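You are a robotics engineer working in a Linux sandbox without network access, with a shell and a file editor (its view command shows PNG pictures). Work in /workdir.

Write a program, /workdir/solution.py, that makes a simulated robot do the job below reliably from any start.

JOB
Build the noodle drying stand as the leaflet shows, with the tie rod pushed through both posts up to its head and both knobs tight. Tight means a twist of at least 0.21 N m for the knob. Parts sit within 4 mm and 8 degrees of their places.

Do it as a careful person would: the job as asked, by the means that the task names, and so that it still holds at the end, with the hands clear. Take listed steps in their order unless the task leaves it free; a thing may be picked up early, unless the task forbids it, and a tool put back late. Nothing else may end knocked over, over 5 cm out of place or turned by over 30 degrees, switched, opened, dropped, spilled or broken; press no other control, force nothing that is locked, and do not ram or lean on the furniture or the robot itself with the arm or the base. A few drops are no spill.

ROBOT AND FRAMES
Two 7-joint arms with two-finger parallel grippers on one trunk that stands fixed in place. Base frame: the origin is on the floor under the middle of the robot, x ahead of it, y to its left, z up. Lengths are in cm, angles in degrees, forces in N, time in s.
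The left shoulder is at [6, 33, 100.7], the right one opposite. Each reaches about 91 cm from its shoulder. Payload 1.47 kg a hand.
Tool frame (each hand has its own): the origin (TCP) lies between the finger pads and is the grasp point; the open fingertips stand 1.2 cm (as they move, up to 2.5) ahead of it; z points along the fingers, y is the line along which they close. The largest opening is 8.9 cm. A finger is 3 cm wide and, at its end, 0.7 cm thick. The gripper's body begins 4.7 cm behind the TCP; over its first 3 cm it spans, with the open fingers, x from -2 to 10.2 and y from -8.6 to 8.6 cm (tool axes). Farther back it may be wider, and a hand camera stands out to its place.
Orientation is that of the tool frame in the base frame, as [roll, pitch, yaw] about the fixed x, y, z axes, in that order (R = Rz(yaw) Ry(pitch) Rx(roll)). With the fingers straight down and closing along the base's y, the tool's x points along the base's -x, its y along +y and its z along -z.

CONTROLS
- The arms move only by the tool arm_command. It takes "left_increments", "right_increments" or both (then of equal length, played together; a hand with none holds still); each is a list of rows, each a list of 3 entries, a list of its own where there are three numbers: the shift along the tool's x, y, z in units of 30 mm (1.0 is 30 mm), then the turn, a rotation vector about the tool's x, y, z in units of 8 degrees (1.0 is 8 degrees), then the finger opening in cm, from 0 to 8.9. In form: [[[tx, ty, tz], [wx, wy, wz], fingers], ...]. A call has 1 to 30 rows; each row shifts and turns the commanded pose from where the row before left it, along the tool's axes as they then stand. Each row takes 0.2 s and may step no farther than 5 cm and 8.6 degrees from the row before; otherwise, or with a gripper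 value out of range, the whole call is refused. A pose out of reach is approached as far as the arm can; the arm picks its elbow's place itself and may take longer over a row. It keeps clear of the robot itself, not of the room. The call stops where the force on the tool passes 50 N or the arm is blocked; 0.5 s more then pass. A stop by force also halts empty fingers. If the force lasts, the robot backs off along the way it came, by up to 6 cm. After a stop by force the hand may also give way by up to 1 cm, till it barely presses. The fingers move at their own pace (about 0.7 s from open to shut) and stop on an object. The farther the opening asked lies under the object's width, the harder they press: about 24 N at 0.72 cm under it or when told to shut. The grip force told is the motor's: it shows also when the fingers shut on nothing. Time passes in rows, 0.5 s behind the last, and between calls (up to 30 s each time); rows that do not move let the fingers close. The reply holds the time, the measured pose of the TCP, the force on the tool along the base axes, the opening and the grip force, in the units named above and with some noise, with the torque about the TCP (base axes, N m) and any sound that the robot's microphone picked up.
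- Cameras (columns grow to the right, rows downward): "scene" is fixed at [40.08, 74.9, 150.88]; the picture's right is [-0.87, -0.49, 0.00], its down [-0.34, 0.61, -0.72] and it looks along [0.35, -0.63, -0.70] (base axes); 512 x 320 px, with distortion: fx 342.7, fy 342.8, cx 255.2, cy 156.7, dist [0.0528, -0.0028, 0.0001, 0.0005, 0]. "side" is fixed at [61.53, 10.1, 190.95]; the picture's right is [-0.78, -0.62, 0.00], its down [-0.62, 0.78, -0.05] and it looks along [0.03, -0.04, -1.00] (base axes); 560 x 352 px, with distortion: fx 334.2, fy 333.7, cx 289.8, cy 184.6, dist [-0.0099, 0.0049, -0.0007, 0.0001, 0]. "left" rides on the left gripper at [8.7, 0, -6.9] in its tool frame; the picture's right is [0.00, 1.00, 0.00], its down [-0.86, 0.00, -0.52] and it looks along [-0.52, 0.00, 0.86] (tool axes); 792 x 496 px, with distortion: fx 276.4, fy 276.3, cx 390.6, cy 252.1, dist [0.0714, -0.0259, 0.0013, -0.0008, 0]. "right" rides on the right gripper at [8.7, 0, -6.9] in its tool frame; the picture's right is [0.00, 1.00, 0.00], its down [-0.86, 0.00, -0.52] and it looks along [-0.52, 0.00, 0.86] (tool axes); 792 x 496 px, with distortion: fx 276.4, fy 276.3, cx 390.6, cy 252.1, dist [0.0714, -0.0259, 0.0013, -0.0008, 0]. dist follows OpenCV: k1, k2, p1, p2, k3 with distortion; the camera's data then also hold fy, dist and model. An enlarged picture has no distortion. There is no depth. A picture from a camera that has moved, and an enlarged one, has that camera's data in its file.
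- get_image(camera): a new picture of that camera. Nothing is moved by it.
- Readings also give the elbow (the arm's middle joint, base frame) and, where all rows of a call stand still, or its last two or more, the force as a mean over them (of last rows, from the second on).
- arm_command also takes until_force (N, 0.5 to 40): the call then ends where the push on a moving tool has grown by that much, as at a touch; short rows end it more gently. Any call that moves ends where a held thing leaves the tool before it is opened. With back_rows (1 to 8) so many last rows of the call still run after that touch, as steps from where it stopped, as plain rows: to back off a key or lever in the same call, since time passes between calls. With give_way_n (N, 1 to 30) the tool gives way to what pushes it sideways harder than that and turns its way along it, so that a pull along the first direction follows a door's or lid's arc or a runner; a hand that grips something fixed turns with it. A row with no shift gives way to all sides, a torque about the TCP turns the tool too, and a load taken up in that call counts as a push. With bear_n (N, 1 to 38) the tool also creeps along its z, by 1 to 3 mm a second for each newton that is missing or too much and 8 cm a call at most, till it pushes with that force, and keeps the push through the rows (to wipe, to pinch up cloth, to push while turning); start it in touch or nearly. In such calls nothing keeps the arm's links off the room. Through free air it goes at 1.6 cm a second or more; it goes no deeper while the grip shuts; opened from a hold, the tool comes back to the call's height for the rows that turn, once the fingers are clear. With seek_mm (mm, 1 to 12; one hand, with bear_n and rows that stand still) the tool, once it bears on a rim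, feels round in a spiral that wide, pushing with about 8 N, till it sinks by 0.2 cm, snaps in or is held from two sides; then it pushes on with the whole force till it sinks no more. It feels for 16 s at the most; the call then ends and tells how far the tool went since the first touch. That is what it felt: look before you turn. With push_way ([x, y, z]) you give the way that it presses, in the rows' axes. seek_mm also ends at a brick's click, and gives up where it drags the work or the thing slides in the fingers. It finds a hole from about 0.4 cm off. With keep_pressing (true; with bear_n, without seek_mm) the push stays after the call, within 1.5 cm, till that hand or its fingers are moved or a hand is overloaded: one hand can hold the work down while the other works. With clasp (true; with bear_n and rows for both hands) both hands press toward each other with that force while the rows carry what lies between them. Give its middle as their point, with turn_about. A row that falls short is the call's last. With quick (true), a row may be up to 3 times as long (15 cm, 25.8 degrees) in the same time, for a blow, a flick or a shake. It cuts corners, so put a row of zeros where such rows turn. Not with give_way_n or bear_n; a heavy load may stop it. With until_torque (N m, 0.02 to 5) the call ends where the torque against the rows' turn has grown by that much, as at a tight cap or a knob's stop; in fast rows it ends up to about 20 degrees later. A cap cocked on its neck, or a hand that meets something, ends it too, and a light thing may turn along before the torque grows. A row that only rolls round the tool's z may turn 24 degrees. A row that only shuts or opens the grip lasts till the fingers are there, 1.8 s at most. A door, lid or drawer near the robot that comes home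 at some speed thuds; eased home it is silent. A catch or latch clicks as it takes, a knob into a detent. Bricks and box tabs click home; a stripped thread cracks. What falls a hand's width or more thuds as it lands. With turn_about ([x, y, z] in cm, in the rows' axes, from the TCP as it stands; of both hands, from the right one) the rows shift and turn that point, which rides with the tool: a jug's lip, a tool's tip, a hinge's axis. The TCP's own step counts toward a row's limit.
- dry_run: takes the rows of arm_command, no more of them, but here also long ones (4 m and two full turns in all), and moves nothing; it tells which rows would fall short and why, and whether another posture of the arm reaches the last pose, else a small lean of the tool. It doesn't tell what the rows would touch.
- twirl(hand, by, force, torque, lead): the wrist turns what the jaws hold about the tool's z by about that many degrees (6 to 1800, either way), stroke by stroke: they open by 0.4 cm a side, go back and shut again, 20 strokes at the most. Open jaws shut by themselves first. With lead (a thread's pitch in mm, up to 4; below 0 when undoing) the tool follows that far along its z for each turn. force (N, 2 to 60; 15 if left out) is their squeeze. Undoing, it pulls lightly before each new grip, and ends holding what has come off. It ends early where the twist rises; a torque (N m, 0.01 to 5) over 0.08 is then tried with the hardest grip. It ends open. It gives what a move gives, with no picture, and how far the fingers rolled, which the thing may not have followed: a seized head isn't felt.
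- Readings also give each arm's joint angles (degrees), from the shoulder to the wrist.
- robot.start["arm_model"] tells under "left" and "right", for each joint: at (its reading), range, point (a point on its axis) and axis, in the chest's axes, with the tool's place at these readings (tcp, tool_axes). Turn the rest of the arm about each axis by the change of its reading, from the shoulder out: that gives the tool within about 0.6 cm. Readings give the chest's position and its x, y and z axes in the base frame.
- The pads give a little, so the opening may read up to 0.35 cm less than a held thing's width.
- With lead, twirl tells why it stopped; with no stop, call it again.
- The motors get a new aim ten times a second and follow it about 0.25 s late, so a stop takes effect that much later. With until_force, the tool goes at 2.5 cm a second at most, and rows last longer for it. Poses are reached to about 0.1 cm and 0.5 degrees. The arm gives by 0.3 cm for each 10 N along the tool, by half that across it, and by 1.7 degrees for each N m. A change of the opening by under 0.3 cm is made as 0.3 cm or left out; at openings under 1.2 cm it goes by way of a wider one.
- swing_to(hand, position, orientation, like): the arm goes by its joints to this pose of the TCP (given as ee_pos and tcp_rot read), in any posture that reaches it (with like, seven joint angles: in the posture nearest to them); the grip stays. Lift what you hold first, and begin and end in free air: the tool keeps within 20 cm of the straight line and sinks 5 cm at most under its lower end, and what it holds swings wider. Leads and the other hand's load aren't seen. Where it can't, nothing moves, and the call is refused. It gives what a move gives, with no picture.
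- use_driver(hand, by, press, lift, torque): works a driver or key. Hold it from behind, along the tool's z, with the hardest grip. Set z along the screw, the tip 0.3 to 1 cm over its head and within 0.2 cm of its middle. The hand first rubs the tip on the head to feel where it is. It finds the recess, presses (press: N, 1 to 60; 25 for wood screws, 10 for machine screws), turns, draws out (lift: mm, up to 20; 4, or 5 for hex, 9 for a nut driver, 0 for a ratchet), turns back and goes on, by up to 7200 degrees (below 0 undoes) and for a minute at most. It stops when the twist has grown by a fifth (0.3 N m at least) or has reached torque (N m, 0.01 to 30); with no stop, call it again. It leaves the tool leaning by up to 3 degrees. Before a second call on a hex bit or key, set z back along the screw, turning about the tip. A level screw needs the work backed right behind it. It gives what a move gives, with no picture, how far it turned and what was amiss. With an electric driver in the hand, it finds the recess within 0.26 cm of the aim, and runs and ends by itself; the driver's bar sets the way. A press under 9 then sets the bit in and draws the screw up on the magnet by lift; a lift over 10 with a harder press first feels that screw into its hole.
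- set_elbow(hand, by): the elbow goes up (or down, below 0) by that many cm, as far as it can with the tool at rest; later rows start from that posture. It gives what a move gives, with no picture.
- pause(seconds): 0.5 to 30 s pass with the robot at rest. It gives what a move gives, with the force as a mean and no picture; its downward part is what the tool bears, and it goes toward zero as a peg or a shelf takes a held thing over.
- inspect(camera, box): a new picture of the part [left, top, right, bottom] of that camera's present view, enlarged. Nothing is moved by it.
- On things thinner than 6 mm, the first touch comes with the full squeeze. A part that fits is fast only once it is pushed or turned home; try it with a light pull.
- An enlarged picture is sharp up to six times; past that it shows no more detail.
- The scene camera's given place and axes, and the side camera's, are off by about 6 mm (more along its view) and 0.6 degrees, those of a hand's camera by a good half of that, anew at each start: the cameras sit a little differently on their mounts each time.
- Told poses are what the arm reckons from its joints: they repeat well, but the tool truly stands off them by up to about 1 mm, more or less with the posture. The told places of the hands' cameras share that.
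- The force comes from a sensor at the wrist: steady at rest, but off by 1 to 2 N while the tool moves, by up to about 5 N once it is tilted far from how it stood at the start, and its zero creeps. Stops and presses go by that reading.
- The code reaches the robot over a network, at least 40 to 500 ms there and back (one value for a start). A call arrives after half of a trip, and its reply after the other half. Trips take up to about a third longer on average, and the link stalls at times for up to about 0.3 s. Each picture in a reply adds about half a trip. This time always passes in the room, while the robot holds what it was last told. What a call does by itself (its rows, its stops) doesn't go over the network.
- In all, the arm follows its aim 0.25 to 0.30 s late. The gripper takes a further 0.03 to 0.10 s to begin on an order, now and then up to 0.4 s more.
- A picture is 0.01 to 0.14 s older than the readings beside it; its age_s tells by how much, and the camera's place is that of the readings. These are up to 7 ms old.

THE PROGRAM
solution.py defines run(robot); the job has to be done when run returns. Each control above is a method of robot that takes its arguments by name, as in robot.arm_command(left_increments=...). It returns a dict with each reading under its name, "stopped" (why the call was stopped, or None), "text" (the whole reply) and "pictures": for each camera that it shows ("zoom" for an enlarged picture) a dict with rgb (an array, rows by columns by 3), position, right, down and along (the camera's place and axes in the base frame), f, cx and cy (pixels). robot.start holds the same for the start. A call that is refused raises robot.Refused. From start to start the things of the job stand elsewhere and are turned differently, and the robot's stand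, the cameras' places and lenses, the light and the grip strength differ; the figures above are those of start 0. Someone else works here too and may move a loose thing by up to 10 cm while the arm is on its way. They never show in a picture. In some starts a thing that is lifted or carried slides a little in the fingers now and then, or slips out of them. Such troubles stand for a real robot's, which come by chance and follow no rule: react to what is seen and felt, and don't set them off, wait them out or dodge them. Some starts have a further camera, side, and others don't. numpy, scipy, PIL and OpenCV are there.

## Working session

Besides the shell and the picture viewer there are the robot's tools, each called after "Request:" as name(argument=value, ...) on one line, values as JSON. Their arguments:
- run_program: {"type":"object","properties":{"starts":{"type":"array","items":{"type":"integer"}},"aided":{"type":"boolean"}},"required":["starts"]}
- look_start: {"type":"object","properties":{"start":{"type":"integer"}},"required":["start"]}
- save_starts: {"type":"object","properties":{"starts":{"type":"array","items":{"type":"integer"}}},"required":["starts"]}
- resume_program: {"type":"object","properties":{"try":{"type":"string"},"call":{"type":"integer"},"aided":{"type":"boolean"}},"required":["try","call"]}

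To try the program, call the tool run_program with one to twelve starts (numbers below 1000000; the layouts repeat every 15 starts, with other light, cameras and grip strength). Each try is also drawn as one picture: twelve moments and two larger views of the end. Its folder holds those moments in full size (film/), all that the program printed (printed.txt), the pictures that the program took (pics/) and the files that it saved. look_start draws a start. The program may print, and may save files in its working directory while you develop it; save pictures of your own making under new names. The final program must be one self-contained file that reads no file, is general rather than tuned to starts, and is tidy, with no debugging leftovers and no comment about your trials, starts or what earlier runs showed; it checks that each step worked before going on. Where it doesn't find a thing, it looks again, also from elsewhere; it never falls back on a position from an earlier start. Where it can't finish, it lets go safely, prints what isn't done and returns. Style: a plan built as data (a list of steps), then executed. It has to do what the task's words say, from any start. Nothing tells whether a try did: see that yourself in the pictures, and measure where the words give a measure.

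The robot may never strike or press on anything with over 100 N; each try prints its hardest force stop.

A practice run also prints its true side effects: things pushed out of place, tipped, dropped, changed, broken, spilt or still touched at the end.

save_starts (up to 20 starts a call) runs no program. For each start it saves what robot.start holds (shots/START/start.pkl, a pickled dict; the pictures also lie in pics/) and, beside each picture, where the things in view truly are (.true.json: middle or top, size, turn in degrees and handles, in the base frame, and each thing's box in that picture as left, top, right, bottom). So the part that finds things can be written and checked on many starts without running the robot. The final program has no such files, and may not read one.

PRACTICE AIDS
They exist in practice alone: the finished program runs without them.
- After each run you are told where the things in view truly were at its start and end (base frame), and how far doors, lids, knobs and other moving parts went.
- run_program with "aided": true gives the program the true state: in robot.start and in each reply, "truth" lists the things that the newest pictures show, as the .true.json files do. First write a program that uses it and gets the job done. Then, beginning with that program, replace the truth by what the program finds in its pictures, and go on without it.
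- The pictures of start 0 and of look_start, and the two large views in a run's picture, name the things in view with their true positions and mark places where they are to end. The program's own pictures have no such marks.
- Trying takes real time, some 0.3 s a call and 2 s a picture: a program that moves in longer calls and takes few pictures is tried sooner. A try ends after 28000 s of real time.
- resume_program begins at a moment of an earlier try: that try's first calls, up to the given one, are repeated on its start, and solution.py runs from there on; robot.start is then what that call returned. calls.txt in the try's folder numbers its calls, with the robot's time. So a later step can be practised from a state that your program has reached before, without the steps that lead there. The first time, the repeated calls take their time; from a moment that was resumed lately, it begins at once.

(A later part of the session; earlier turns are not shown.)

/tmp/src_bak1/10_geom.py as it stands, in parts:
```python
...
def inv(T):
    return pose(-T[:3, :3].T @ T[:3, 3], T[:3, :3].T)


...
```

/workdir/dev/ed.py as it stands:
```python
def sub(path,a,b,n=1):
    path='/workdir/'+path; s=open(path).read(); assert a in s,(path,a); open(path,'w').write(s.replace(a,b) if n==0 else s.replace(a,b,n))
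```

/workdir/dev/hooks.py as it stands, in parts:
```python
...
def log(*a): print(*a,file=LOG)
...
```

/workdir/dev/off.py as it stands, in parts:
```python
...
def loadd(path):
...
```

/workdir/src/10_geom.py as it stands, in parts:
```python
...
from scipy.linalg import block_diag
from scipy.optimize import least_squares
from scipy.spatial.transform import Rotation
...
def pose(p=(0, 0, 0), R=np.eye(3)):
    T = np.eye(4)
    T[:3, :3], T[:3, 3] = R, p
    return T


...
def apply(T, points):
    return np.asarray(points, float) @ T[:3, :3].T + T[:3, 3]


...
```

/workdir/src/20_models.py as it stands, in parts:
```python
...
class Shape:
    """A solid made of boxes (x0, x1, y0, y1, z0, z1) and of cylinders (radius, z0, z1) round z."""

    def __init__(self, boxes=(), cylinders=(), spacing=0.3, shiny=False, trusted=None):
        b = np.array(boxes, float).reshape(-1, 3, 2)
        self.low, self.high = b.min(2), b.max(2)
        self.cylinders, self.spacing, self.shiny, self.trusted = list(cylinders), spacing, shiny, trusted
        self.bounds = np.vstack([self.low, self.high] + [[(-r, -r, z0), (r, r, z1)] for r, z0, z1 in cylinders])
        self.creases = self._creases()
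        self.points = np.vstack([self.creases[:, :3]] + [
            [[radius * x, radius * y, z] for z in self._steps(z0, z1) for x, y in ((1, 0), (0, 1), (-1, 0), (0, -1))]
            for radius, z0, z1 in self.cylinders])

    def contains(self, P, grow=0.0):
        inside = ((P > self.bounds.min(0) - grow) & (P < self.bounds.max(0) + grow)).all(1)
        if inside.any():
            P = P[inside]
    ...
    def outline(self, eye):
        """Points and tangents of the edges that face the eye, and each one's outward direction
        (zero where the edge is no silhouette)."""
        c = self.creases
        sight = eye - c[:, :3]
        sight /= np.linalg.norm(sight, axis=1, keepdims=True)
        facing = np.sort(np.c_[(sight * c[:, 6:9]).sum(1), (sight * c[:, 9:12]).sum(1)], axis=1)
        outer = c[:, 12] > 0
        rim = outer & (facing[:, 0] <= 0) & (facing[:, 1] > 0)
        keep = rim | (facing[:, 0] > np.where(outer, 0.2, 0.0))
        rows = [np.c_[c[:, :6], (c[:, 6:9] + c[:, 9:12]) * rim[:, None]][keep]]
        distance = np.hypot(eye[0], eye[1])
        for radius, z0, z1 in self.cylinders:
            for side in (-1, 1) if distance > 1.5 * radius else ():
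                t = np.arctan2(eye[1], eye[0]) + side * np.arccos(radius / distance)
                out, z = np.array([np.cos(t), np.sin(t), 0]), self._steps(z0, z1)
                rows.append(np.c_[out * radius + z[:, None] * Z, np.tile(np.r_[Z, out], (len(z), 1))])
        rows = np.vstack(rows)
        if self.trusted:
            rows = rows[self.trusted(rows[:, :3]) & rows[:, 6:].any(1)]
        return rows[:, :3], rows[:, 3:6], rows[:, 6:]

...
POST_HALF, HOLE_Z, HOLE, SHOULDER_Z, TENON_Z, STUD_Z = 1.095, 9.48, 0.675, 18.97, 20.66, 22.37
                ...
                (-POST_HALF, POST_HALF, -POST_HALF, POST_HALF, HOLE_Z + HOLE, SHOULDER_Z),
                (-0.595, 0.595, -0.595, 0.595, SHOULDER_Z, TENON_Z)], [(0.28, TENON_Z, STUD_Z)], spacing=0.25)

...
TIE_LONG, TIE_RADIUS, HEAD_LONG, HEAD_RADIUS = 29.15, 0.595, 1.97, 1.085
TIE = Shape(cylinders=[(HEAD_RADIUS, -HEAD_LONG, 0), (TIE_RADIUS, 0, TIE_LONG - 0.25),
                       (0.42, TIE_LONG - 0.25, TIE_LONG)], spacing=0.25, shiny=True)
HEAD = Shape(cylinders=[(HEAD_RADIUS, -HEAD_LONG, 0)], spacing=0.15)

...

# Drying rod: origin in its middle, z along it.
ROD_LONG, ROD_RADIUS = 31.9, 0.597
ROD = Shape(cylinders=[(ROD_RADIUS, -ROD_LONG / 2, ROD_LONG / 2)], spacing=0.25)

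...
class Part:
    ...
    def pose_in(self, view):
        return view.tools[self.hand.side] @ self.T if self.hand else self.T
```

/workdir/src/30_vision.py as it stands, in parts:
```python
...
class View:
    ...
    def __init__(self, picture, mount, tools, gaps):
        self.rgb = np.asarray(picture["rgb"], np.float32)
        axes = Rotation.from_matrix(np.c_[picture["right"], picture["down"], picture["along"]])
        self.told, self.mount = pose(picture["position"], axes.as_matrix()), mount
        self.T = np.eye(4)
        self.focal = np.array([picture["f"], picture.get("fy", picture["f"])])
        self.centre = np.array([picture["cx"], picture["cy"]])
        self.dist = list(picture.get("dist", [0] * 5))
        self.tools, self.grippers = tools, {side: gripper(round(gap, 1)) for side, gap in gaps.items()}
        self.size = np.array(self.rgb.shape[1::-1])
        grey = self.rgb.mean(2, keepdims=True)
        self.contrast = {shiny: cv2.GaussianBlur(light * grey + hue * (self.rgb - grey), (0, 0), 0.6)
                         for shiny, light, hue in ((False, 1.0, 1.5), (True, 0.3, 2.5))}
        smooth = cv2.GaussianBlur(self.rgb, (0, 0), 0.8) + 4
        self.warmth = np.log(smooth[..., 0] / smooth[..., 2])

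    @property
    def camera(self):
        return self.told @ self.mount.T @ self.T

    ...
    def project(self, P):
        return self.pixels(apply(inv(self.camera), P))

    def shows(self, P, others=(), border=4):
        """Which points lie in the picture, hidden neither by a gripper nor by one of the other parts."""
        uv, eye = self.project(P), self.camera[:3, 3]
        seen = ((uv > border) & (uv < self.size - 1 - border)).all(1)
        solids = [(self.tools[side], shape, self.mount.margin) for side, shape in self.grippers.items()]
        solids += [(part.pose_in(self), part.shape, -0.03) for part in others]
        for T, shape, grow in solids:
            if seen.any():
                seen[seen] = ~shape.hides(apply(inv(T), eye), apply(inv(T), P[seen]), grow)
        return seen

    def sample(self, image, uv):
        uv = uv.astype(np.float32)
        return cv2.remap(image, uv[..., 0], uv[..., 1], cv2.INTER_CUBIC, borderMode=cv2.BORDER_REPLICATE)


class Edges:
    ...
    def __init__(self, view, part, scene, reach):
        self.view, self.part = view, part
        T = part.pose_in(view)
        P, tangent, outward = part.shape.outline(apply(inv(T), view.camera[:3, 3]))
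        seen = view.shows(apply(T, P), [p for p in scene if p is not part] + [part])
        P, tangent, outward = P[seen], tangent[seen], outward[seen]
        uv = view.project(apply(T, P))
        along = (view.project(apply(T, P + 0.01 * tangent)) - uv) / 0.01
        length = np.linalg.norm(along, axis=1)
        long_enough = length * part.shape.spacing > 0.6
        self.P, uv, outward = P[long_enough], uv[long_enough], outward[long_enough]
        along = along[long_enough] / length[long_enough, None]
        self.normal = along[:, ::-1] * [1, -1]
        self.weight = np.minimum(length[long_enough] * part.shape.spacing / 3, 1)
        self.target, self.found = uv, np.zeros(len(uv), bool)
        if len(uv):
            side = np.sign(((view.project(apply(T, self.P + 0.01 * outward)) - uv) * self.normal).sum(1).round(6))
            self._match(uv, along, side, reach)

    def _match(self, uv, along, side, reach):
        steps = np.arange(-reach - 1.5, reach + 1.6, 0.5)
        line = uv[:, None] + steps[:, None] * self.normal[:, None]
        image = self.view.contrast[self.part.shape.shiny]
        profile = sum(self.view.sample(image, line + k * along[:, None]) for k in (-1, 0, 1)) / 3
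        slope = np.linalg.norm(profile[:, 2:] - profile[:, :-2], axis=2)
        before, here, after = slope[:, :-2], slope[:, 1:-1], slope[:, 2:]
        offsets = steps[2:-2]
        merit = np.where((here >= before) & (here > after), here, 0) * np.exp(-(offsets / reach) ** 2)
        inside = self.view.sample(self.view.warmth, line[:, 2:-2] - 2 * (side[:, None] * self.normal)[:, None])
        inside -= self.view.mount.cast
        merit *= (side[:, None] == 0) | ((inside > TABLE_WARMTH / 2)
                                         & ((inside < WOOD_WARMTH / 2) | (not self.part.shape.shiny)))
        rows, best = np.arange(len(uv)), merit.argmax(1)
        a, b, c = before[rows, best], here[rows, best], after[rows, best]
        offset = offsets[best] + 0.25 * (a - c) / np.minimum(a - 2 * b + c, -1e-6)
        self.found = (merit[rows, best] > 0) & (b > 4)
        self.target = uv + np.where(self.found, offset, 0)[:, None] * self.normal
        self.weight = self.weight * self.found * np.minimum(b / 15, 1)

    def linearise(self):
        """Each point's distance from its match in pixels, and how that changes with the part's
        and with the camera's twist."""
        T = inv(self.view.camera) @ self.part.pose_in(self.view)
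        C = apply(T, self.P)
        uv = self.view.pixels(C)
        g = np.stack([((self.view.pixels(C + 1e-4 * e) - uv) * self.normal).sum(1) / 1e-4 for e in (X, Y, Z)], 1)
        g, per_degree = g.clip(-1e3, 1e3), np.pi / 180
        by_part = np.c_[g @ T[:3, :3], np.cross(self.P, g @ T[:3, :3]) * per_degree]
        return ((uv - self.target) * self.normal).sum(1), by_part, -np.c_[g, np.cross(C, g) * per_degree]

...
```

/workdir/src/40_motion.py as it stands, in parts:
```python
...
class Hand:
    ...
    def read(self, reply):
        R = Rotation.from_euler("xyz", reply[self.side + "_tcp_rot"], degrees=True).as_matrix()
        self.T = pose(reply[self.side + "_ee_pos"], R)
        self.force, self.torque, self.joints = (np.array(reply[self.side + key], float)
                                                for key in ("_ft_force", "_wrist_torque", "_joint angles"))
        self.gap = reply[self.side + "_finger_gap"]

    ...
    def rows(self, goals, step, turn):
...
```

View /tmp/a.png

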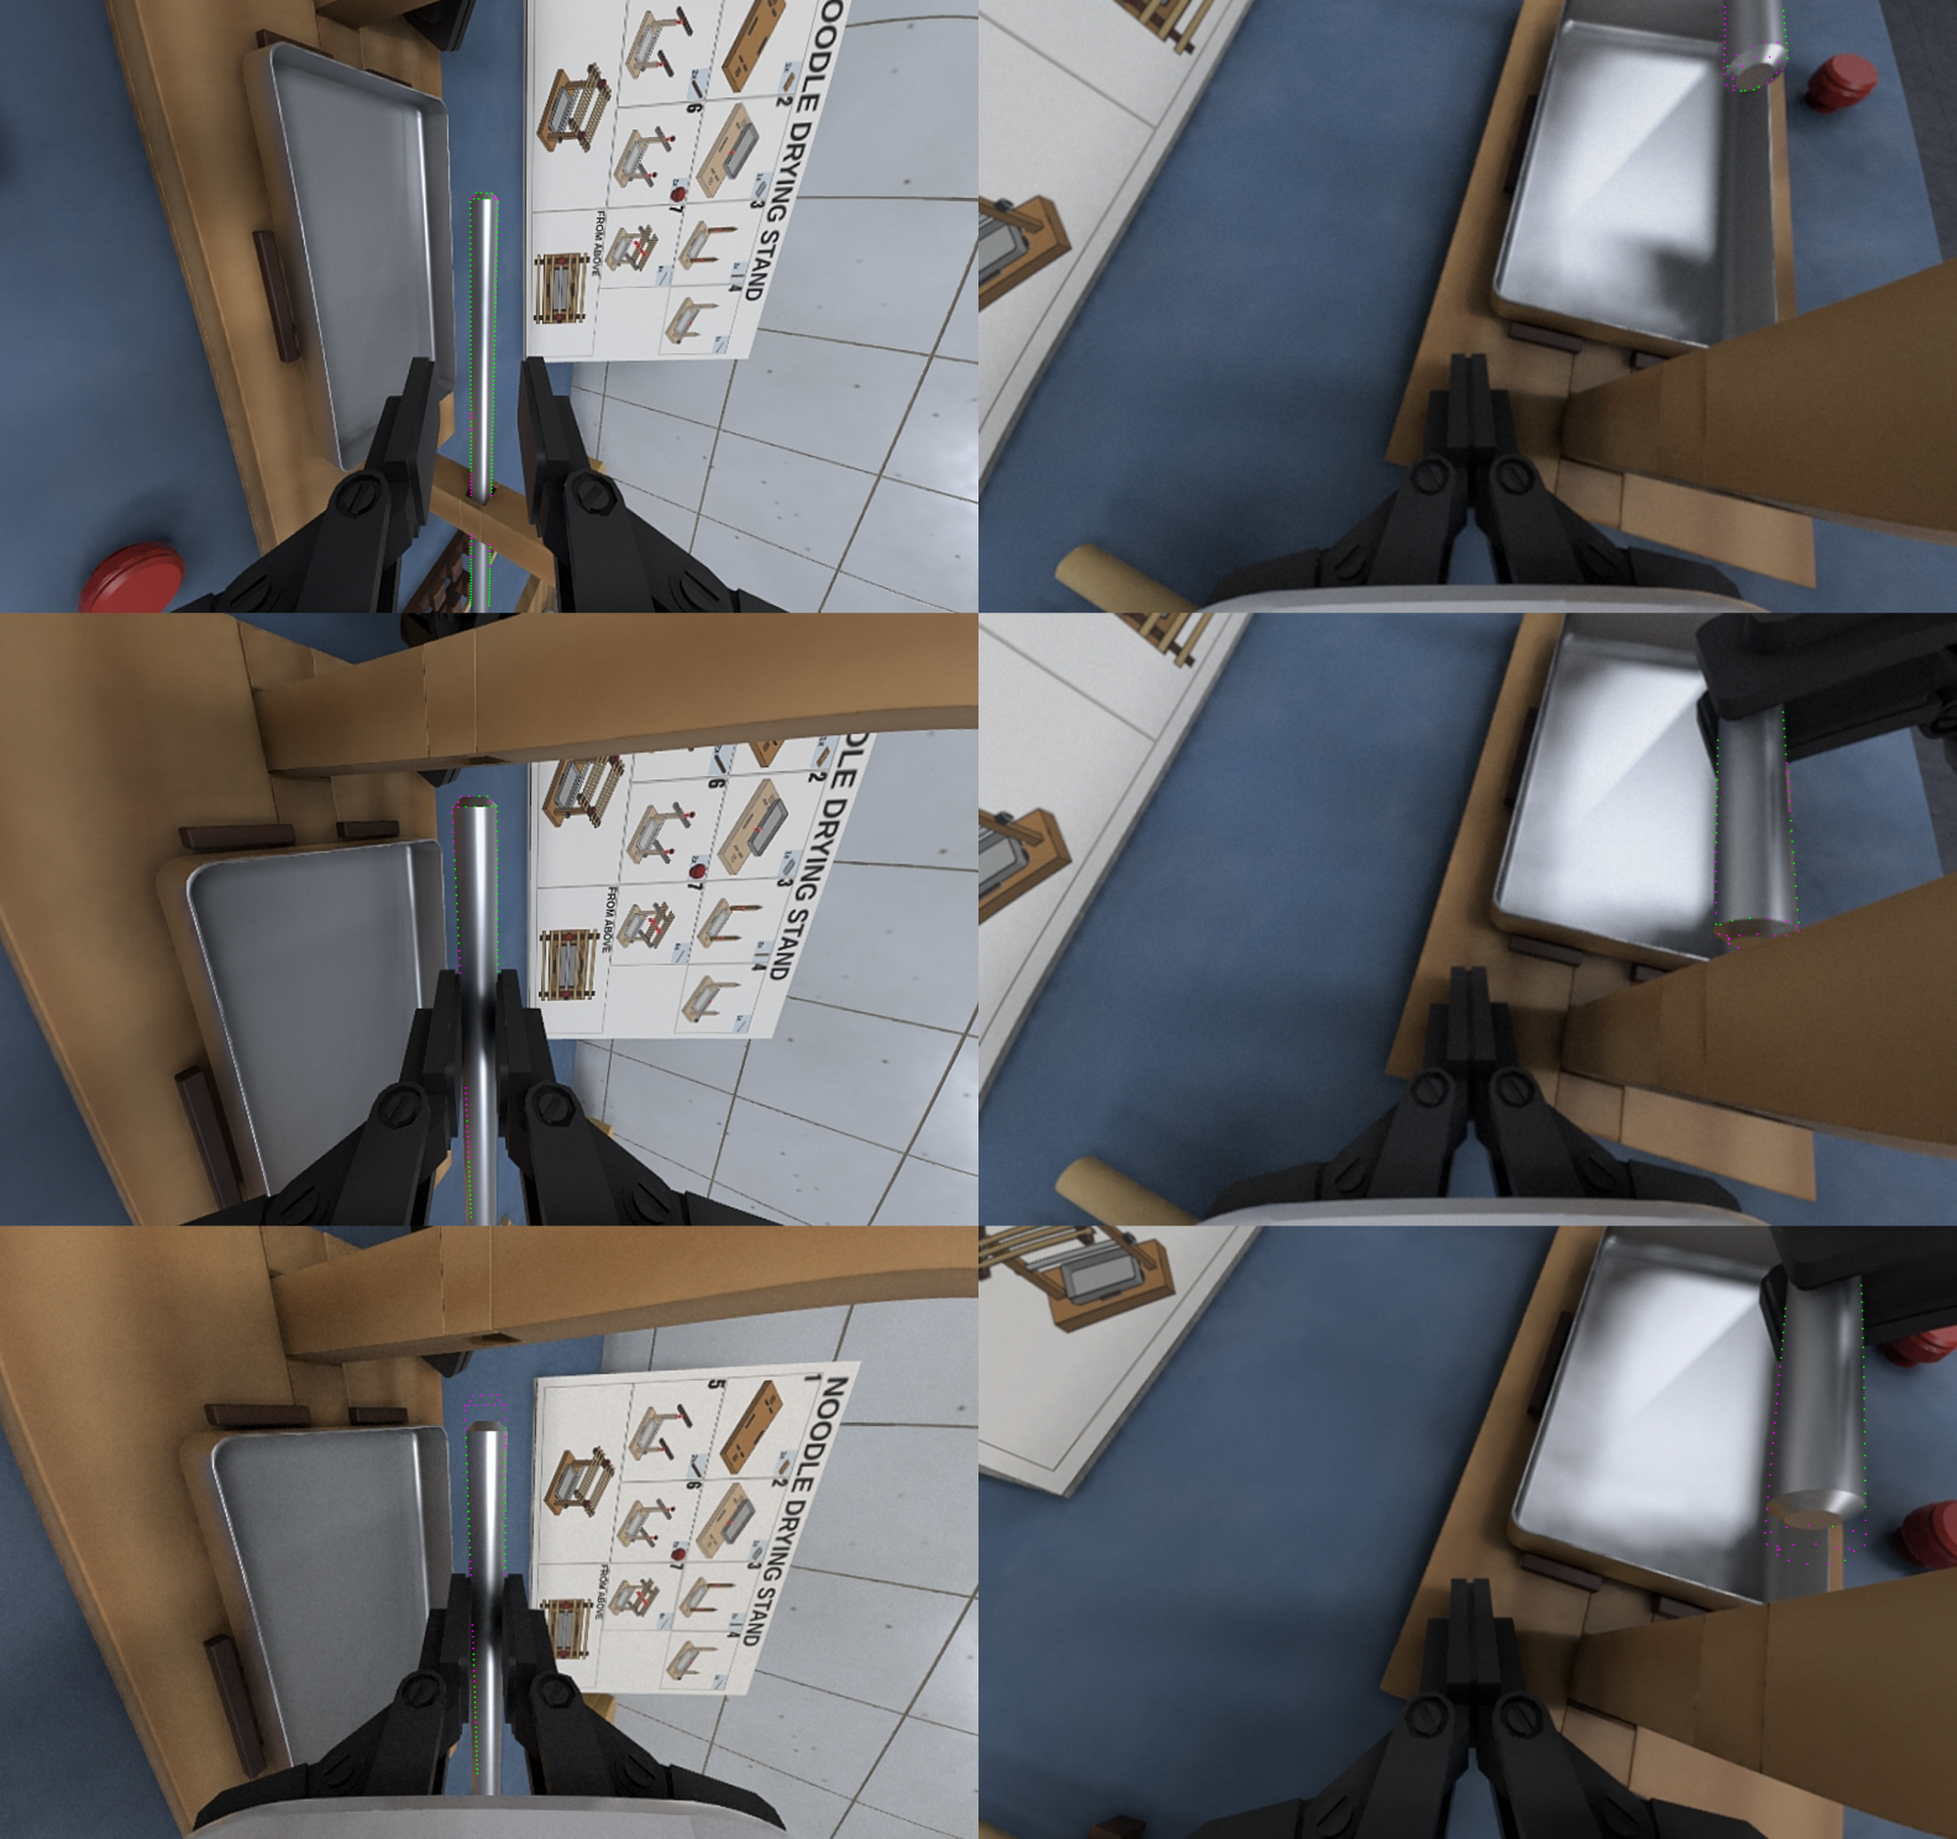

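```bash
cd /workdir; rm -rf /tmp/src_bak3; cp -r src /tmp/src_bak3; cat dev/ed.py; python3 - <<'E'
import sys; sys.path.insert(0,'dev')
from ed import sub
m='src/20_models.py'
sub(m,'''    """A solid made of boxes (x0, x1, y0, y1, z0, z1) and of cylinders (radius, z0, z1) round z."""

    def __init__(self, boxes=(), cylinders=(), spacing=0.3, shiny=False, trusted=None):
''','''    """A solid made of boxes (x0, x1, y0, y1, z0, z1) and of cylinders (radius, z0, z1) round z.

    trusted tells which edge points are matched to pictures. A rod's first cylinder is its shaft. spots are dark
    places that tell which way round it lies: (point, the surface's normal, a lighter point near it).
    """

    def __init__(self, boxes=(), cylinders=(), spacing=0.3, shiny=False, trusted=None, rod=False, spots=()):
''')
sub(m,'''        self.bounds = np.vstack(''','''        self.rod, self.spots = rod, np.array(spots, float).reshape(-1, 3, 3)
        self.bounds = np.vstack(''')
sub(m,'''        keep = rim | (facing[:, 0] > np.where(outer, 0.2, 0.0))
''','''        keep = (rim | (facing[:, 0] > np.where(outer, 0.2, 0.0))) & (not self.rod)
''')
sub(m,'''[(0.28, TENON_Z, STUD_Z)], spacing=0.25)''','''[(0.28, TENON_Z, STUD_Z)], spacing=0.25,
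             spots=[((x, side * POST_HALF, HOLE_Z + z), side * Y, (x, side * POST_HALF, HOLE_Z + 5 * z))
                    for side in (-1, 1) for x in (-0.3, 0.3) for z in (-0.3, 0.3)])''')
sub(m,'''TIE = Shape(cylinders=[(HEAD_RADIUS, -HEAD_LONG, 0), (TIE_RADIUS, 0, TIE_LONG - 0.25),
                       (0.42, TIE_LONG - 0.25, TIE_LONG)], spacing=0.25, shiny=True)
''','''TIE = Shape(cylinders=[(TIE_RADIUS, 0, TIE_LONG - 0.25), (0.42, TIE_LONG - 0.25, TIE_LONG),
                       (HEAD_RADIUS, -HEAD_LONG, 0)], spacing=0.25, shiny=True, rod=True,
            spots=[(HEAD_RADIUS * out - HEAD_LONG / 2 * Z, out, TIE_RADIUS * out + 3 * Z) for out in (X, Y, -X, -Y)])
''')
sub(m,'''ROD_LONG / 2)], spacing=0.25)''','''ROD_LONG / 2)], spacing=0.25, rod=True)''')
v='src/30_vision.py'
sub(v,'''        self.warmth = np.log(smooth[..., 0] / smooth[..., 2])
''','''        self.warmth, self.brightness = np.log(smooth[..., 0] / smooth[..., 2]), np.log(smooth.mean(2))
''')
sub(v,'''    def shows(self''','''    def grain(self, P):
        """The least offset in pixels that means something at these points: one pixel, or more from close up."""
        return np.maximum(0.06 * self.focal[0] / np.maximum(apply(inv(self.camera), P)[..., 2], 2), 1)

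    def shows(self''')
sub(v,'''        along = along[long_enough] / length[long_enough, None]
        self.normal = along[:, ::-1] * [1, -1]
''','''        grain = view.grain(apply(T, self.P))[:, None]
        along = along[long_enough] / length[long_enough, None] * grain
        across = along[:, ::-1] * [1, -1]
        self.normal = across / grain ** 2
''')
sub(v,"self._match(uv, along, side, reach)","self._match(uv, along, across, side, reach)")
sub(v,"def _match(self, uv, along, side, reach):","def _match(self, uv, along, across, side, reach):")
sub(v,"line = uv[:, None] + steps[:, None] * self.normal[:, None]","line = uv[:, None] + steps[:, None] * across[:, None]")
sub(v,"2 * (side[:, None] * self.normal)[:, None])","2 * (side[:, None] * across)[:, None])")
sub(v,"np.where(self.found, offset, 0)[:, None] * self.normal","np.where(self.found, offset, 0)[:, None] * across")
sub(v,"Each point's distance from its match in pixels,","Each point's distance from its match in grains,")
open(v,'a').write('''

def end_shift(rod, views, scene, reach=3.0):
    """How far along its axis a rod lies off its pose. Its ends are where the shaft's even shading first breaks."""
    radius, *ends = rod.shape.cylinders[0]
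    step, others = 0.04, [part for part in scene if part is not rod]
    shifts = np.arange(-reach - 2, reach + 2, step)
    evidence = -0.1 * np.abs(shifts) - 99.0 * (np.abs(shifts) > reach)
    for view, (end, outward) in itertools.product(views, zip(ends, (-1, 1))):
        T = rod.pose_in(view)
        eye = apply(inv(T), view.camera[:3, 3])
        if rod.shape.contains(np.array([[radius + 0.1, 0, end + outward]]))[0] and (eye[2] - end) * outward > 0:
            continue        # a head hides this end
        t = np.arctan2(eye[1], eye[0]) + np.radians([-50, -25, 0, 25, 50])
        P = apply(T, radius * np.c_[np.cos(t), np.sin(t), 0 * t] + (end + shifts)[:, None, None] * Z)
        seen = view.shows(P.reshape(-1, 3), others).reshape(P.shape[:2]).sum(1) > 3
        if seen.sum() < 20:
            continue
        uv = view.project(P)
        density = np.median(np.linalg.norm(np.diff(uv, axis=0), axis=2)[seen[1:]] / view.grain(P)[1:][seen[1:]])
        grain = int(np.clip(round(1 / density), 1, 10))
        colour = view.sample(view.contrast[False], uv)
        jump = np.median(np.linalg.norm(np.roll(colour, grain, 0) - np.roll(colour, -grain, 0), axis=2), axis=1)
        jump = np.log1p(jump / 15) * binary_erosion(seen, iterations=2 * grain)
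        inner = np.max([np.roll(jump, outward * k) for k in range(3 * grain, 3 * grain + 25)], axis=0)
        evidence += (jump - inner) * min(1, 3 / grain)
    return shifts[evidence.argmax()] if evidence.max() > 0.3 else 0.0


def spots_seen(part, views, scene):
    """Whether the pictures show the part's dark spots where its pose has them: from -1 for no to 1 for yes."""
    votes, weights = 0.0, 0.5
    for view in views if len(part.shape.spots) else ():
        T, others = part.pose_in(view), [other for other in scene if other is not part]
        dark, normal, light = part.shape.spots.transpose(1, 0, 2)
        sight = apply(inv(T), view.camera[:3, 3]) - dark
        facing = (sight * normal).sum(1) / np.linalg.norm(sight, axis=1)
        dark, light = apply(T, dark), apply(T, light)
        weight = (facing - 0.3).clip(0) * view.shows(dark, others) * view.shows(light, others)
        here, beside = view.sample(view.brightness, view.project(np.array([dark, light])))
        votes += weight @ (np.abs(beside - here) / 0.2 - 1).clip(-1, 1)
        weights += weight.sum()
    return votes / weights


def likeliest(part, guesses, views, scene, most=3):
    """The guessed poses in which the part's outline best divides its own colour from other colours."""
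    guesses, scores = np.array(guesses), np.zeros(len(guesses))
    for view in views:
        T, warmth = part.pose_in(view), view.warmth - view.mount.cast
        likeness = (2 - np.abs(warmth) / 0.14 if part.shape.shiny else warmth / 0.2 - 1).clip(0, 1).astype(np.float32)
        P, _, outward = part.shape.outline(apply(inv(T), view.camera[:3, 3]))
        rim = outward.any(1) & view.shows(apply(T, P), [other for other in scene if other is not part])
        frames = T @ inv(part.T) @ guesses
        for side in (-1, 1) if rim.any() else ():
            points = (P + 0.3 * side * outward)[rim][::2] @ frames[:, :3, :3].mT + frames[:, None, :3, 3]
            scores -= side * view.sample(likeness, view.project(points)).sum(1)
    return list(guesses[np.argsort(-scores)[:most]])
''')
sub('src/10_geom.py','from scipy.optimize','from scipy.ndimage import binary_erosion\nfrom scipy.optimize')
E
python3 -c "import numpy; print(numpy.__version__)"; ls runs/03*/dbg_*_rod.pkl | wc -l;  ls runs/03*/dbg_*_tierod.pkl | wc -l; ls runs/03*/dbg_*_post.pkl | wc -l
```

```text
def sub(path,a,b,n=1):
    path='/workdir/'+path; s=open(path).read(); assert a in s,(path,a); open(path,'w').write(s.replace(a,b) if n==0 else s.replace(a,b,n))
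2.3.5
227
168
280
```

```bash
cd /workdir; sed -i 's/frames\[:, :3, :3\].mT/frames[:, :3, :3].swapaxes(1, 2)/' src/30_vision.py; cat > dev/b_end.py <<'E'
import sys; sys.path.insert(0,'/workdir/dev')
from off import *
import re
name=sys.argv[1]; rng=np.random.default_rng(0); res=collections.defaultdict(list)
for f in sorted(glob.glob(f'/workdir/runs/033*/dbg_*_{name}.pkl')):
    V,S,p,tr=loadd(f)
    if not tr: continue
    T=p.pose_in(V[-1]); mid=13.6*Z if name=='tierod' else 0*Z
    tt=min((t for t in tr if t['name'] in('tie rod','drying rod')),key=lambda t:np.linalg.norm(np.array(t['centre'])-apply(T,mid)),default=None)
    if tt is None: continue
    e=apply(inv(T),tt['centre'])-mid
    if np.hypot(*e[:2])>0.5: continue
    kind='held' if p.hand else 'built' if T[2,3]>80 else 'loose%d'%len(V)
    T0=p.T@pose(e[2]*Z); out=[]
    for d in (-1.5,0.1,1.2):
        p.T=T0@pose(d*Z); out.append(d+end_shift(p,V,S))
    res[kind].append((f[14:],out))
for k,r in res.items():
    a=np.array([o for f,o in r]); print(k,len(a),'median',np.median(a).round(2),'mad',np.median(np.abs(a-np.median(a))).round(2),'>0.3:',(np.abs(a)>0.3).any(1).sum())
    for f,o in [x for x in r if np.abs(x[1]).max()>0.3][:12]: print('    ',f,np.round(o,2))
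E
python3 dev/b_end.py rod > /tmp/o1 & python3 dev/b_end.py tierod > /tmp/o2; wait; cat /tmp/o1 /tmp/o2
```

```text
loose1 23 median -0.06 mad 0.04 >0.3: 0
loose2 23 median -0.06 mad 0.04 >0.3: 0
held 40 median -0.14 mad 0.08 >0.3: 7
     033_start0/dbg_518_rod.pkl [-0.34 -0.34 -0.36]
     033_start0/dbg_593_rod.pkl [-0.34 -0.34 -0.36]
     033_start5/dbg_658_rod.pkl [-0.74 -0.74  3.68]
     033_start5/dbg_670_rod.pkl [-0.34 -0.34  3.44]
     033_start7/dbg_509_rod.pkl [-0.38 -0.38 -0.36]
     033_start8/dbg_634_rod.pkl [-0.06  3.02  3.08]
     033_start8/dbg_654_rod.pkl [-0.38 -0.38 -0.36]
built 55 median -0.06 mad 0.06 >0.3: 2
     033_start0/dbg_583_rod.pkl [-0.38 -0.38 -0.4 ]
     033_start0/dbg_639_rod.pkl [ 0.3  -0.18  1.8 ]
loose4 37 median -0.1 mad 0.08 >0.3: 0
loose1 21 median 0.06 mad 0.14 >0.3: 6
     033_start0/dbg_104_tierod.pkl [0.34 0.34 0.32]
     033_start10/dbg_105_tierod.pkl [-0.34 -0.34 -0.32]
     033_start10/dbg_138_tierod.pkl [-0.46 -0.46 -0.44]
     033_start8/dbg_145_tierod.pkl [0.42 0.42 0.48]
     033_start8/dbg_170_tierod.pkl [0.54 0.54 0.56]
     033_start8/dbg_203_tierod.pkl [0.5  0.5  0.52]
loose2 21 median 0.04 mad 0.06 >0.3: 3
     033_start10/dbg_107_tierod.pkl [-0.42 -0.42 -0.4 ]
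     033_start10/dbg_140_tierod.pkl [-0.38 -0.38 -0.36]
     033_start8/dbg_147_tierod.pkl [0.3  0.3  0.32]
held 37 median 0.04 mad 0.06 >0.3: 5
     033_start12/dbg_115_tierod.pkl [0.14 0.14 3.52]
     033_start4/dbg_151_tierod.pkl [-0.02 -0.02  3.4 ]
     033_start5/dbg_154_tierod.pkl [0.14 0.14 3.48]
     033_start5/dbg_181_tierod.pkl [-0.02 -0.02  3.28]
     033_start5/dbg_184_tierod.pkl [0.1  0.1  3.88]
built 26 median 0.0 mad 0.08 >0.3: 9
     033_start11/dbg_225_tierod.pkl [-0.1  -0.1  -0.36]
     033_start4/dbg_253_tierod.pkl [-1.5   2.62  2.64]
     033_start4/dbg_277_tierod.pkl [-1.5   2.62  2.64]
     033_start4/dbg_301_tierod.pkl [-1.5   2.66  2.6 ]
     033_start6/dbg_235_tierod.pkl [-1.5  0.1  1.2]
     033_start6/dbg_279_tierod.pkl [-1.5  0.1  1.2]
     033_start6/dbg_323_tierod.pkl [-1.5  0.1  1.2]
     033_start8/dbg_232_tierod.pkl [-1.5   0.14  1.2 ]
     033_start8/dbg_283_tierod.pkl [0.38 0.38 0.4 ]
loose4 14 median 0.08 mad 0.1 >0.3: 2
     033_start13/dbg_116_tierod.pkl [0.3  0.3  0.28]
     033_start13/dbg_126_tierod.pkl [0.3  0.3  0.28]
```

```bash
cd /workdir; python3 - <<'E'
import sys; sys.path.insert(0,'dev')
from ed import sub
v='src/30_vision.py'
sub(v,'''        inner = np.max([np.roll(jump, outward * k) for k in range(3 * grain, 3 * grain + 25)], axis=0)
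        evidence += (jump - inner) * min(1, 3 / grain)
''','''        inner = np.maximum.accumulate(np.r_[np.zeros(3 * grain), jump[::outward]])[:len(jump)][::outward]
        evidence += (jump - inner) * min(1, 3 / grain)
''')
sub(v,"np.arange(-reach - 2, reach + 2, step)","np.arange(-reach - 1, reach + 1, step)")
E
cat > dev/b_len.py <<'E'
import sys; sys.path.insert(0,'/workdir/dev')
from off import *
import inspect
src=open('/workdir/src/30_vision.py').read(); src=src[src.index('def end_shift'):src.index('def spots_seen')].replace('def end_shift(rod, views, scene,','def es(rod, views, scene, only,').replace("        T = rod.pose_in(view)","        if outward!=only: continue\n        T = rod.pose_in(view)").replace('else 0.0','else np.nan')
exec(src)
for name in ('rod','tierod'):
  res=collections.defaultdict(list)
  for f in sorted(glob.glob(f'/workdir/runs/033*/dbg_*_{name}.pkl')):
    V,S,p,tr=loadd(f)
    if not tr: continue
    T=p.pose_in(V[-1]); mid=13.6*Z if name=='tierod' else 0*Z
    tt=min((t for t in tr if t['name'] in('tie rod','drying rod')),key=lambda t:np.linalg.norm(np.array(t['centre'])-apply(T,mid)),default=None)
    if tt is None: continue
    e=apply(inv(T),tt['centre'])-mid
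    if np.hypot(*e[:2])>0.5: continue
    kind='held' if p.hand else 'built' if T[2,3]>80 else 'loose%d'%len(V)
    p.T=p.T@pose(e[2]*Z)
    for k,v in enumerate(V[:2]):
        for o in (-1,1):
            s=es(p,[v],S,o)
            if np.isfinite(s): res[kind,k,o].append(s*o)
  for k,a in sorted(res.items()): a=np.array(a); print(name,k,len(a),'outward median',np.median(a).round(2),'pct',np.percentile(a,[10,25,75,90]).round(2))
E
python3 dev/b_len.py > /tmp/o3 & (python3 dev/b_end.py rod; python3 dev/b_end.py tierod) | grep -v '^   '; wait; cat /tmp/o3
```

```text
loose1 23 median -0.06 mad 0.04 >0.3: 0
loose2 23 median -0.06 mad 0.04 >0.3: 0
held 40 median -0.14 mad 0.08 >0.3: 6
built 55 median -0.06 mad 0.04 >0.3: 2
loose4 37 median -0.1 mad 0.08 >0.3: 0
loose1 21 median 0.06 mad 0.14 >0.3: 6
loose2 21 median 0.06 mad 0.08 >0.3: 3
held 37 median 0.04 mad 0.04 >0.3: 6
built 26 median 0.1 mad 0.12 >0.3: 15
loose4 14 median 0.08 mad 0.1 >0.3: 2
rod ('built', 0, -1) 8 outward median -0.0 pct [-0.16 -0.12  0.12  0.14]
rod ('built', 0, 1) 46 outward median -0.12 pct [-0.2  -0.16 -0.08  0.04]
rod ('built', 1, -1) 25 outward median 0.04 pct [-0.18 -0.08  0.12  0.22]
rod ('built', 1, 1) 47 outward median 0.04 pct [-0.16 -0.08  0.18  0.28]
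rod ('held', 0, 1) 39 outward median -0.2 pct [-0.36 -0.28 -0.12 -0.04]
rod ('held', 1, -1) 1 outward median 0.2 pct [0.2 0.2 0.2 0.2]
rod ('held', 1, 1) 40 outward median 0.04 pct [-0.08 -0.01  0.13  0.2 ]
rod ('loose1', 0, 1) 23 outward median -0.08 pct [-0.16 -0.12 -0.02  0.  ]
rod ('loose2', 0, 1) 23 outward median -0.04 pct [-0.16 -0.08  0.    0.03]
rod ('loose2', 1, 1) 22 outward median -0.08 pct [-0.2  -0.15 -0.04  0.  ]
rod ('loose4', 0, -1) 22 outward median -0.0 pct [-0.12 -0.12 -0.    0.04]
rod ('loose4', 0, 1) 37 outward median -0.12 pct [-0.22 -0.2  -0.04  0.02]
rod ('loose4', 1, -1) 37 outward median -0.0 pct [-0.12 -0.08  0.12  0.16]
rod ('loose4', 1, 1) 37 outward median -0.12 pct [-0.36 -0.28 -0.04  0.  ]
tierod ('built', 0, 1) 22 outward median -0.06 pct [-2.6  -2.38  0.04  0.12]
tierod ('built', 1, 1) 23 outward median 0.0 pct [-0.04 -0.04  0.3   2.26]
tierod ('held', 0, 1) 30 outward median 0.04 pct [-0.04 -0.04  0.08  0.12]
tierod ('held', 1, 1) 36 outward median 0.04 pct [-0.02  0.    0.12  0.12]
tierod ('loose1', 0, 1) 21 outward median 0.04 pct [-0.16 -0.04  0.2   0.48]
tierod ('loose2', 0, 1) 21 outward median 0.0 pct [-0.16 -0.04  0.08  0.2 ]
tierod ('loose2', 1, -1) 8 outward median -0.08 pct [-0.12 -0.09 -0.04 -0.04]
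tierod ('loose2', 1, 1) 21 outward median 0.0 pct [-0.2  -0.08  0.16  0.2 ]
tierod ('loose4', 1, -1) 14 outward median -0.08 pct [-0.36 -0.32 -0.05  0.02]
tierod ('loose4', 1, 1) 14 outward median 0.18 pct [0.01 0.08 0.27 0.31]
```

```bash
cd /workdir; python3 - <<'E'
import sys; sys.path.insert(0,'dev')
from ed import sub
v='src/30_vision.py'
sub(v,"def shows(self, P, others=(), border=4):","def shows(self, P, others=(), margin=-0.03):")
sub(v,"((uv > border) & (uv < self.size - 1 - border)).all(1)","((uv > 4) & (uv < self.size - 5)).all(1)")
sub(v,"part.shape, -0.03) for part in others]","part.shape, margin) for part in others]")
sub(v,"view.shows(P.reshape(-1, 3), others)","view.shows(P.reshape(-1, 3), others, 0.3)")
sub(v,"evidence = -0.1 * np.abs","evidence = -0.2 * np.abs")
sub('src/20_models.py','ROD_LONG, ROD_RADIUS = 31.9, 0.597','ROD_LONG, ROD_RADIUS = 31.74, 0.597')
sub('src/20_models.py','# Drying rod: origin in its middle, z along it.','# Drying rod, without its rounded ends: origin in its middle, z along it.')
E
python3 dev/b_end.py rod > /tmp/o1 & python3 dev/b_end.py tierod > /tmp/o2; wait; cat /tmp/o1 /tmp/o2 | grep -v 'start1[03]'
```

```text
loose1 23 median 0.02 mad 0.04 >0.3: 0
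loose2 23 median 0.02 mad 0.04 >0.3: 0
held 40 median -0.06 mad 0.08 >0.3: 1
     033_start5/dbg_658_rod.pkl [-0.74 -0.66 -0.72]
built 55 median -0.02 mad 0.06 >0.3: 2
     033_start0/dbg_583_rod.pkl [-0.34 -0.3  -0.32]
     033_start5/dbg_526_rod.pkl [-0.42  0.1   0.08]
loose4 37 median -0.02 mad 0.1 >0.3: 0
loose1 21 median 0.1 mad 0.12 >0.3: 10
     033_start0/dbg_104_tierod.pkl [0.34 0.34 0.32]
     033_start14/dbg_168_tierod.pkl [-0.1 -0.1  1.2]
     033_start14/dbg_193_tierod.pkl [-0.14 -0.14  1.2 ]
     033_start14/dbg_218_tierod.pkl [-0.02 -0.02  1.2 ]
     033_start7/dbg_107_tierod.pkl [-1.5   0.22  0.2 ]
     033_start8/dbg_145_tierod.pkl [0.46 0.46 0.48]
     033_start8/dbg_170_tierod.pkl [0.54 0.1  1.2 ]
     033_start8/dbg_203_tierod.pkl [0.5  0.5  0.52]
loose2 21 median 0.06 mad 0.08 >0.3: 3
     033_start8/dbg_147_tierod.pkl [0.34 0.34 0.32]
held 37 median 0.02 mad 0.08 >0.3: 23
     033_start0/dbg_150_tierod.pkl [-1.5   0.06  1.2 ]
     033_start11/dbg_144_tierod.pkl [-1.5  -0.02  0.  ]
     033_start11/dbg_147_tierod.pkl [-1.5  -0.06 -0.04]
     033_start11/dbg_150_tierod.pkl [-1.5  -0.02 -0.04]
     033_start12/dbg_115_tierod.pkl [-1.5  0.1  1.2]
     033_start12/dbg_143_tierod.pkl [-1.5   0.06  0.08]
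     033_start12/dbg_146_tierod.pkl [-1.5   0.14  0.08]
     033_start14/dbg_116_tierod.pkl [-1.5  0.1  1.2]
built 26 median 0.1 mad 0.11 >0.3: 16
     033_start11/dbg_187_tierod.pkl [0.26 0.1  1.2 ]
     033_start11/dbg_225_tierod.pkl [0.18 0.1  1.2 ]
     033_start11/dbg_264_tierod.pkl [0.22 0.18 1.2 ]
     033_start11/dbg_302_tierod.pkl [0.18 0.1  1.2 ]
     033_start4/dbg_253_tierod.pkl [-1.5   2.66  2.68]
     033_start4/dbg_277_tierod.pkl [-1.5  0.1  1.2]
     033_start4/dbg_301_tierod.pkl [-1.5  0.1  1.2]
     033_start6/dbg_235_tierod.pkl [-1.5  0.1  1.2]
loose4 14 median 0.08 mad 0.1 >0.3: 2
```

```bash
cd /workdir; cat > /tmp/p.py <<'E'
import sys; sys.path.insert(0,'/workdir/dev')
from off import *
src=open('/workdir/src/30_vision.py').read(); src=src[src.index('def end_shift'):src.index('def spots_seen')].replace("        inner =","        REC.append((jump,colour,seen,view.sample(view.rgb,view.project(apply(T,1.0*radius*np.c_[np.cos(tt:=np.arctan2(eye[1],eye[0])+np.linspace(-1.5,1.5,25)),np.sin(tt),0*tt]+(end+shifts)[:,None,None]*Z)))))\n        inner =")
REC=[]; exec(src); rows=[]
for f in ['0/dbg_150','11/dbg_144','12/dbg_115','14/dbg_168','7/dbg_107','8/dbg_170','11/dbg_187','10/dbg_107']:
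    V,S,p,tr=loadd(f'/workdir/runs/033_start{f}_tierod.pkl'); T=p.pose_in(V[-1]); tt=[t for t in tr if t['name']=='tie rod'][0]
    p.T=p.T@pose((apply(inv(T),tt['centre'])[2]-13.6)*Z); REC.clear(); end_shift(p,V,S); row=[]
    for j,c,seen,rgb in REC[:3]:
        im=np.full((110,600,3),255,np.uint8); im[:50]=cv2.resize(rgb.transpose(1,0,2).clip(0,255).astype(np.uint8),(600,50)); 
        cv2.polylines(im,[np.c_[np.arange(200)*3,108-j*22].astype(np.int32)],False,(0,0,0)); cv2.line(im,(300,50),(300,110),(255,0,0)); cv2.putText(im,f,(2,65),0,.4,(0,0,255)); im[:,-3:]=0; row.append(im)
    while len(row)<3: row.append(np.zeros((110,600,3),np.uint8))
    rows.append(np.hstack(row))
Image.fromarray(np.vstack(rows)).save('/tmp/a.png')
E
python3 /tmp/p.py
```

```text
(no output)
```

View /tmp/a.png

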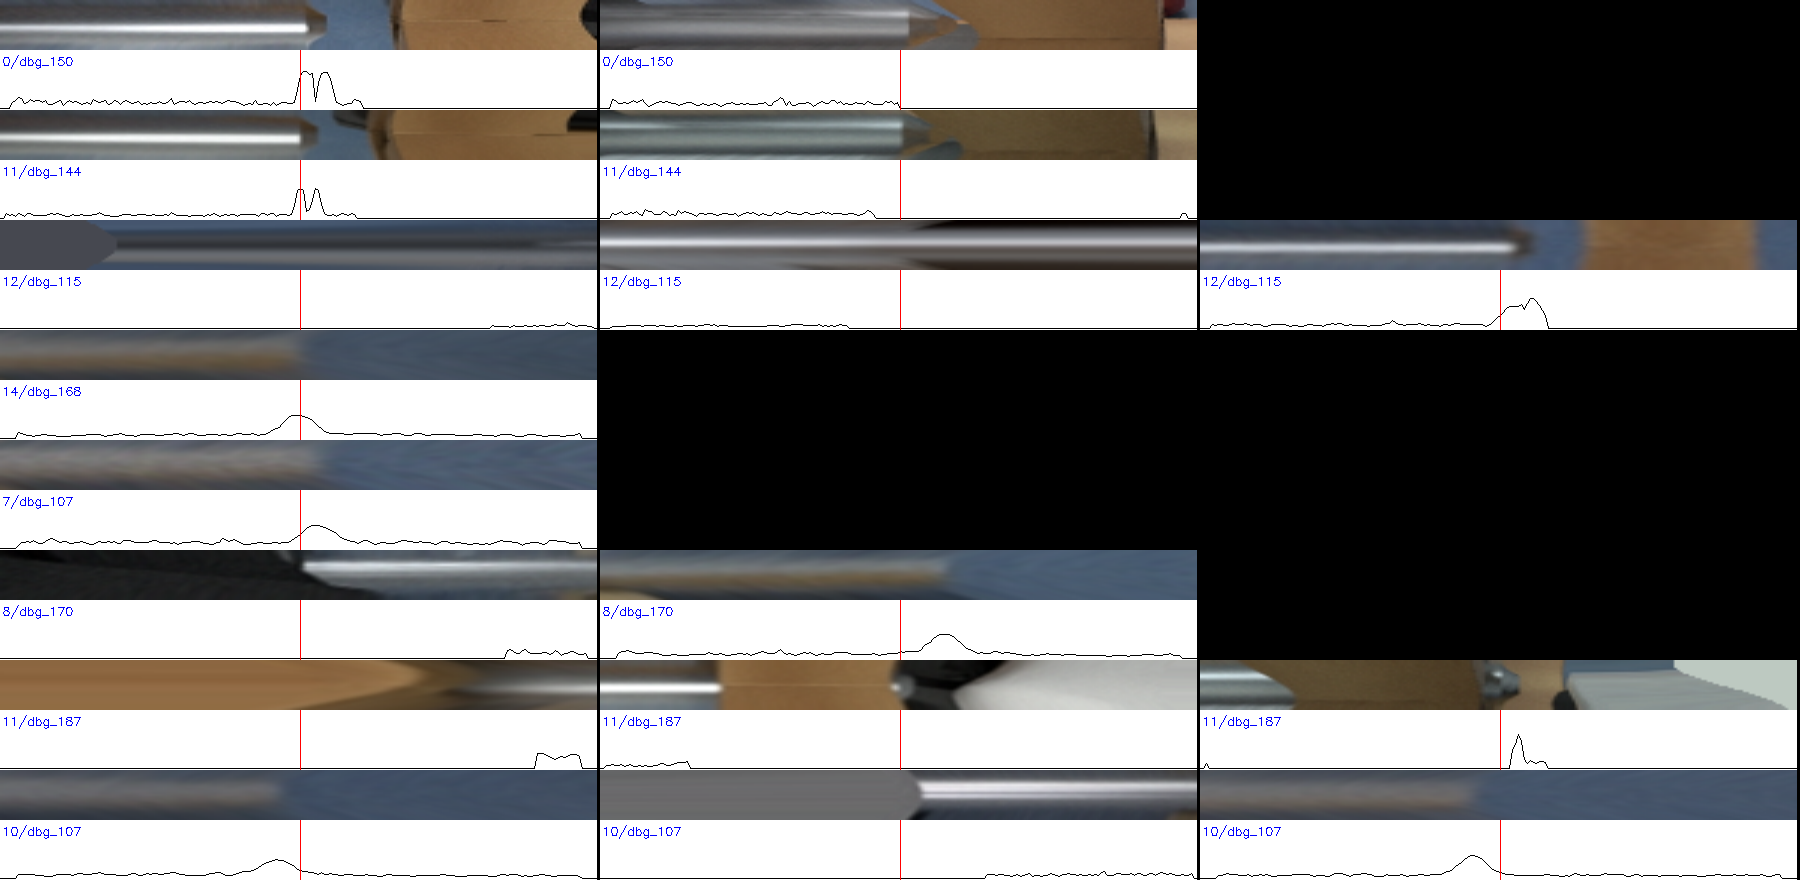

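```bash
cd /workdir; python3 - <<'E'
import sys; sys.path.insert(0,'dev')
from ed import sub
v='src/30_vision.py'
sub(v,"        jump = np.log1p(jump / 15) * binary_erosion(seen, iterations=2 * grain)\n","        jump = np.log((jump + 15) / (2 * np.median(jump[seen]) + 15)).clip(0) * binary_erosion(seen, None, 2 * grain)\n")
sub(v,"evidence = -0.2 * np.abs","evidence = -0.08 * np.abs")
sub(v,"evidence.max() > 0.3 ","evidence.max() > 0.12 ")
sub(v,"min(1, 3 / grain)","min(1, 4 / grain)")
E
python3 dev/b_end.py rod > /tmp/o1 & python3 dev/b_end.py tierod > /tmp/o2; wait; cat /tmp/o1 /tmp/o2 | grep -v 'start1[03]'
```

```text
loose1 23 median 0.02 mad 0.04 >0.3: 0
loose2 23 median 0.02 mad 0.04 >0.3: 0
held 40 median -0.08 mad 0.1 >0.3: 3
     033_start0/dbg_518_rod.pkl [-0.3  -0.3  -0.32]
     033_start5/dbg_658_rod.pkl [-0.66 -0.66 -0.68]
     033_start5/dbg_662_rod.pkl [-0.7  -0.7  -0.08]
built 55 median -0.02 mad 0.06 >0.3: 2
     033_start0/dbg_583_rod.pkl [-0.34 -0.3  -0.32]
     033_start5/dbg_526_rod.pkl [-0.42 -0.42  0.08]
loose4 37 median -0.04 mad 0.1 >0.3: 0
loose1 21 median 0.06 mad 0.14 >0.3: 6
     033_start0/dbg_104_tierod.pkl [0.34 0.34 0.32]
     033_start8/dbg_145_tierod.pkl [0.5  0.5  0.48]
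     033_start8/dbg_170_tierod.pkl [0.54 0.54 0.56]
     033_start8/dbg_203_tierod.pkl [0.5  0.5  0.52]
loose2 21 median 0.06 mad 0.08 >0.3: 3
     033_start8/dbg_147_tierod.pkl [0.34 0.34 0.32]
held 37 median 0.04 mad 0.06 >0.3: 6
     033_start11/dbg_144_tierod.pkl [-1.5  -0.02  0.  ]
     033_start11/dbg_150_tierod.pkl [-1.5  -0.02 -0.04]
     033_start14/dbg_116_tierod.pkl [-1.5  0.1  1.2]
     033_start8/dbg_118_tierod.pkl [-1.5   0.1   4.08]
     033_start8/dbg_240_tierod.pkl [-1.5   0.14  0.08]
     033_start8/dbg_246_tierod.pkl [-1.5   0.1   0.04]
built 26 median 0.1 mad 0.1 >0.3: 15
     033_start11/dbg_187_tierod.pkl [0.26 0.1  1.2 ]
     033_start11/dbg_225_tierod.pkl [0.18 0.1  1.2 ]
     033_start11/dbg_264_tierod.pkl [0.22 0.18 1.2 ]
     033_start11/dbg_302_tierod.pkl [0.18 0.1  1.2 ]
     033_start4/dbg_253_tierod.pkl [-1.5   2.66  2.68]
     033_start4/dbg_277_tierod.pkl [-1.5  0.1  1.2]
     033_start4/dbg_301_tierod.pkl [-1.5  0.1  1.2]
     033_start6/dbg_235_tierod.pkl [-1.5  0.1  1.2]
loose4 14 median 0.08 mad 0.1 >0.3: 0
```

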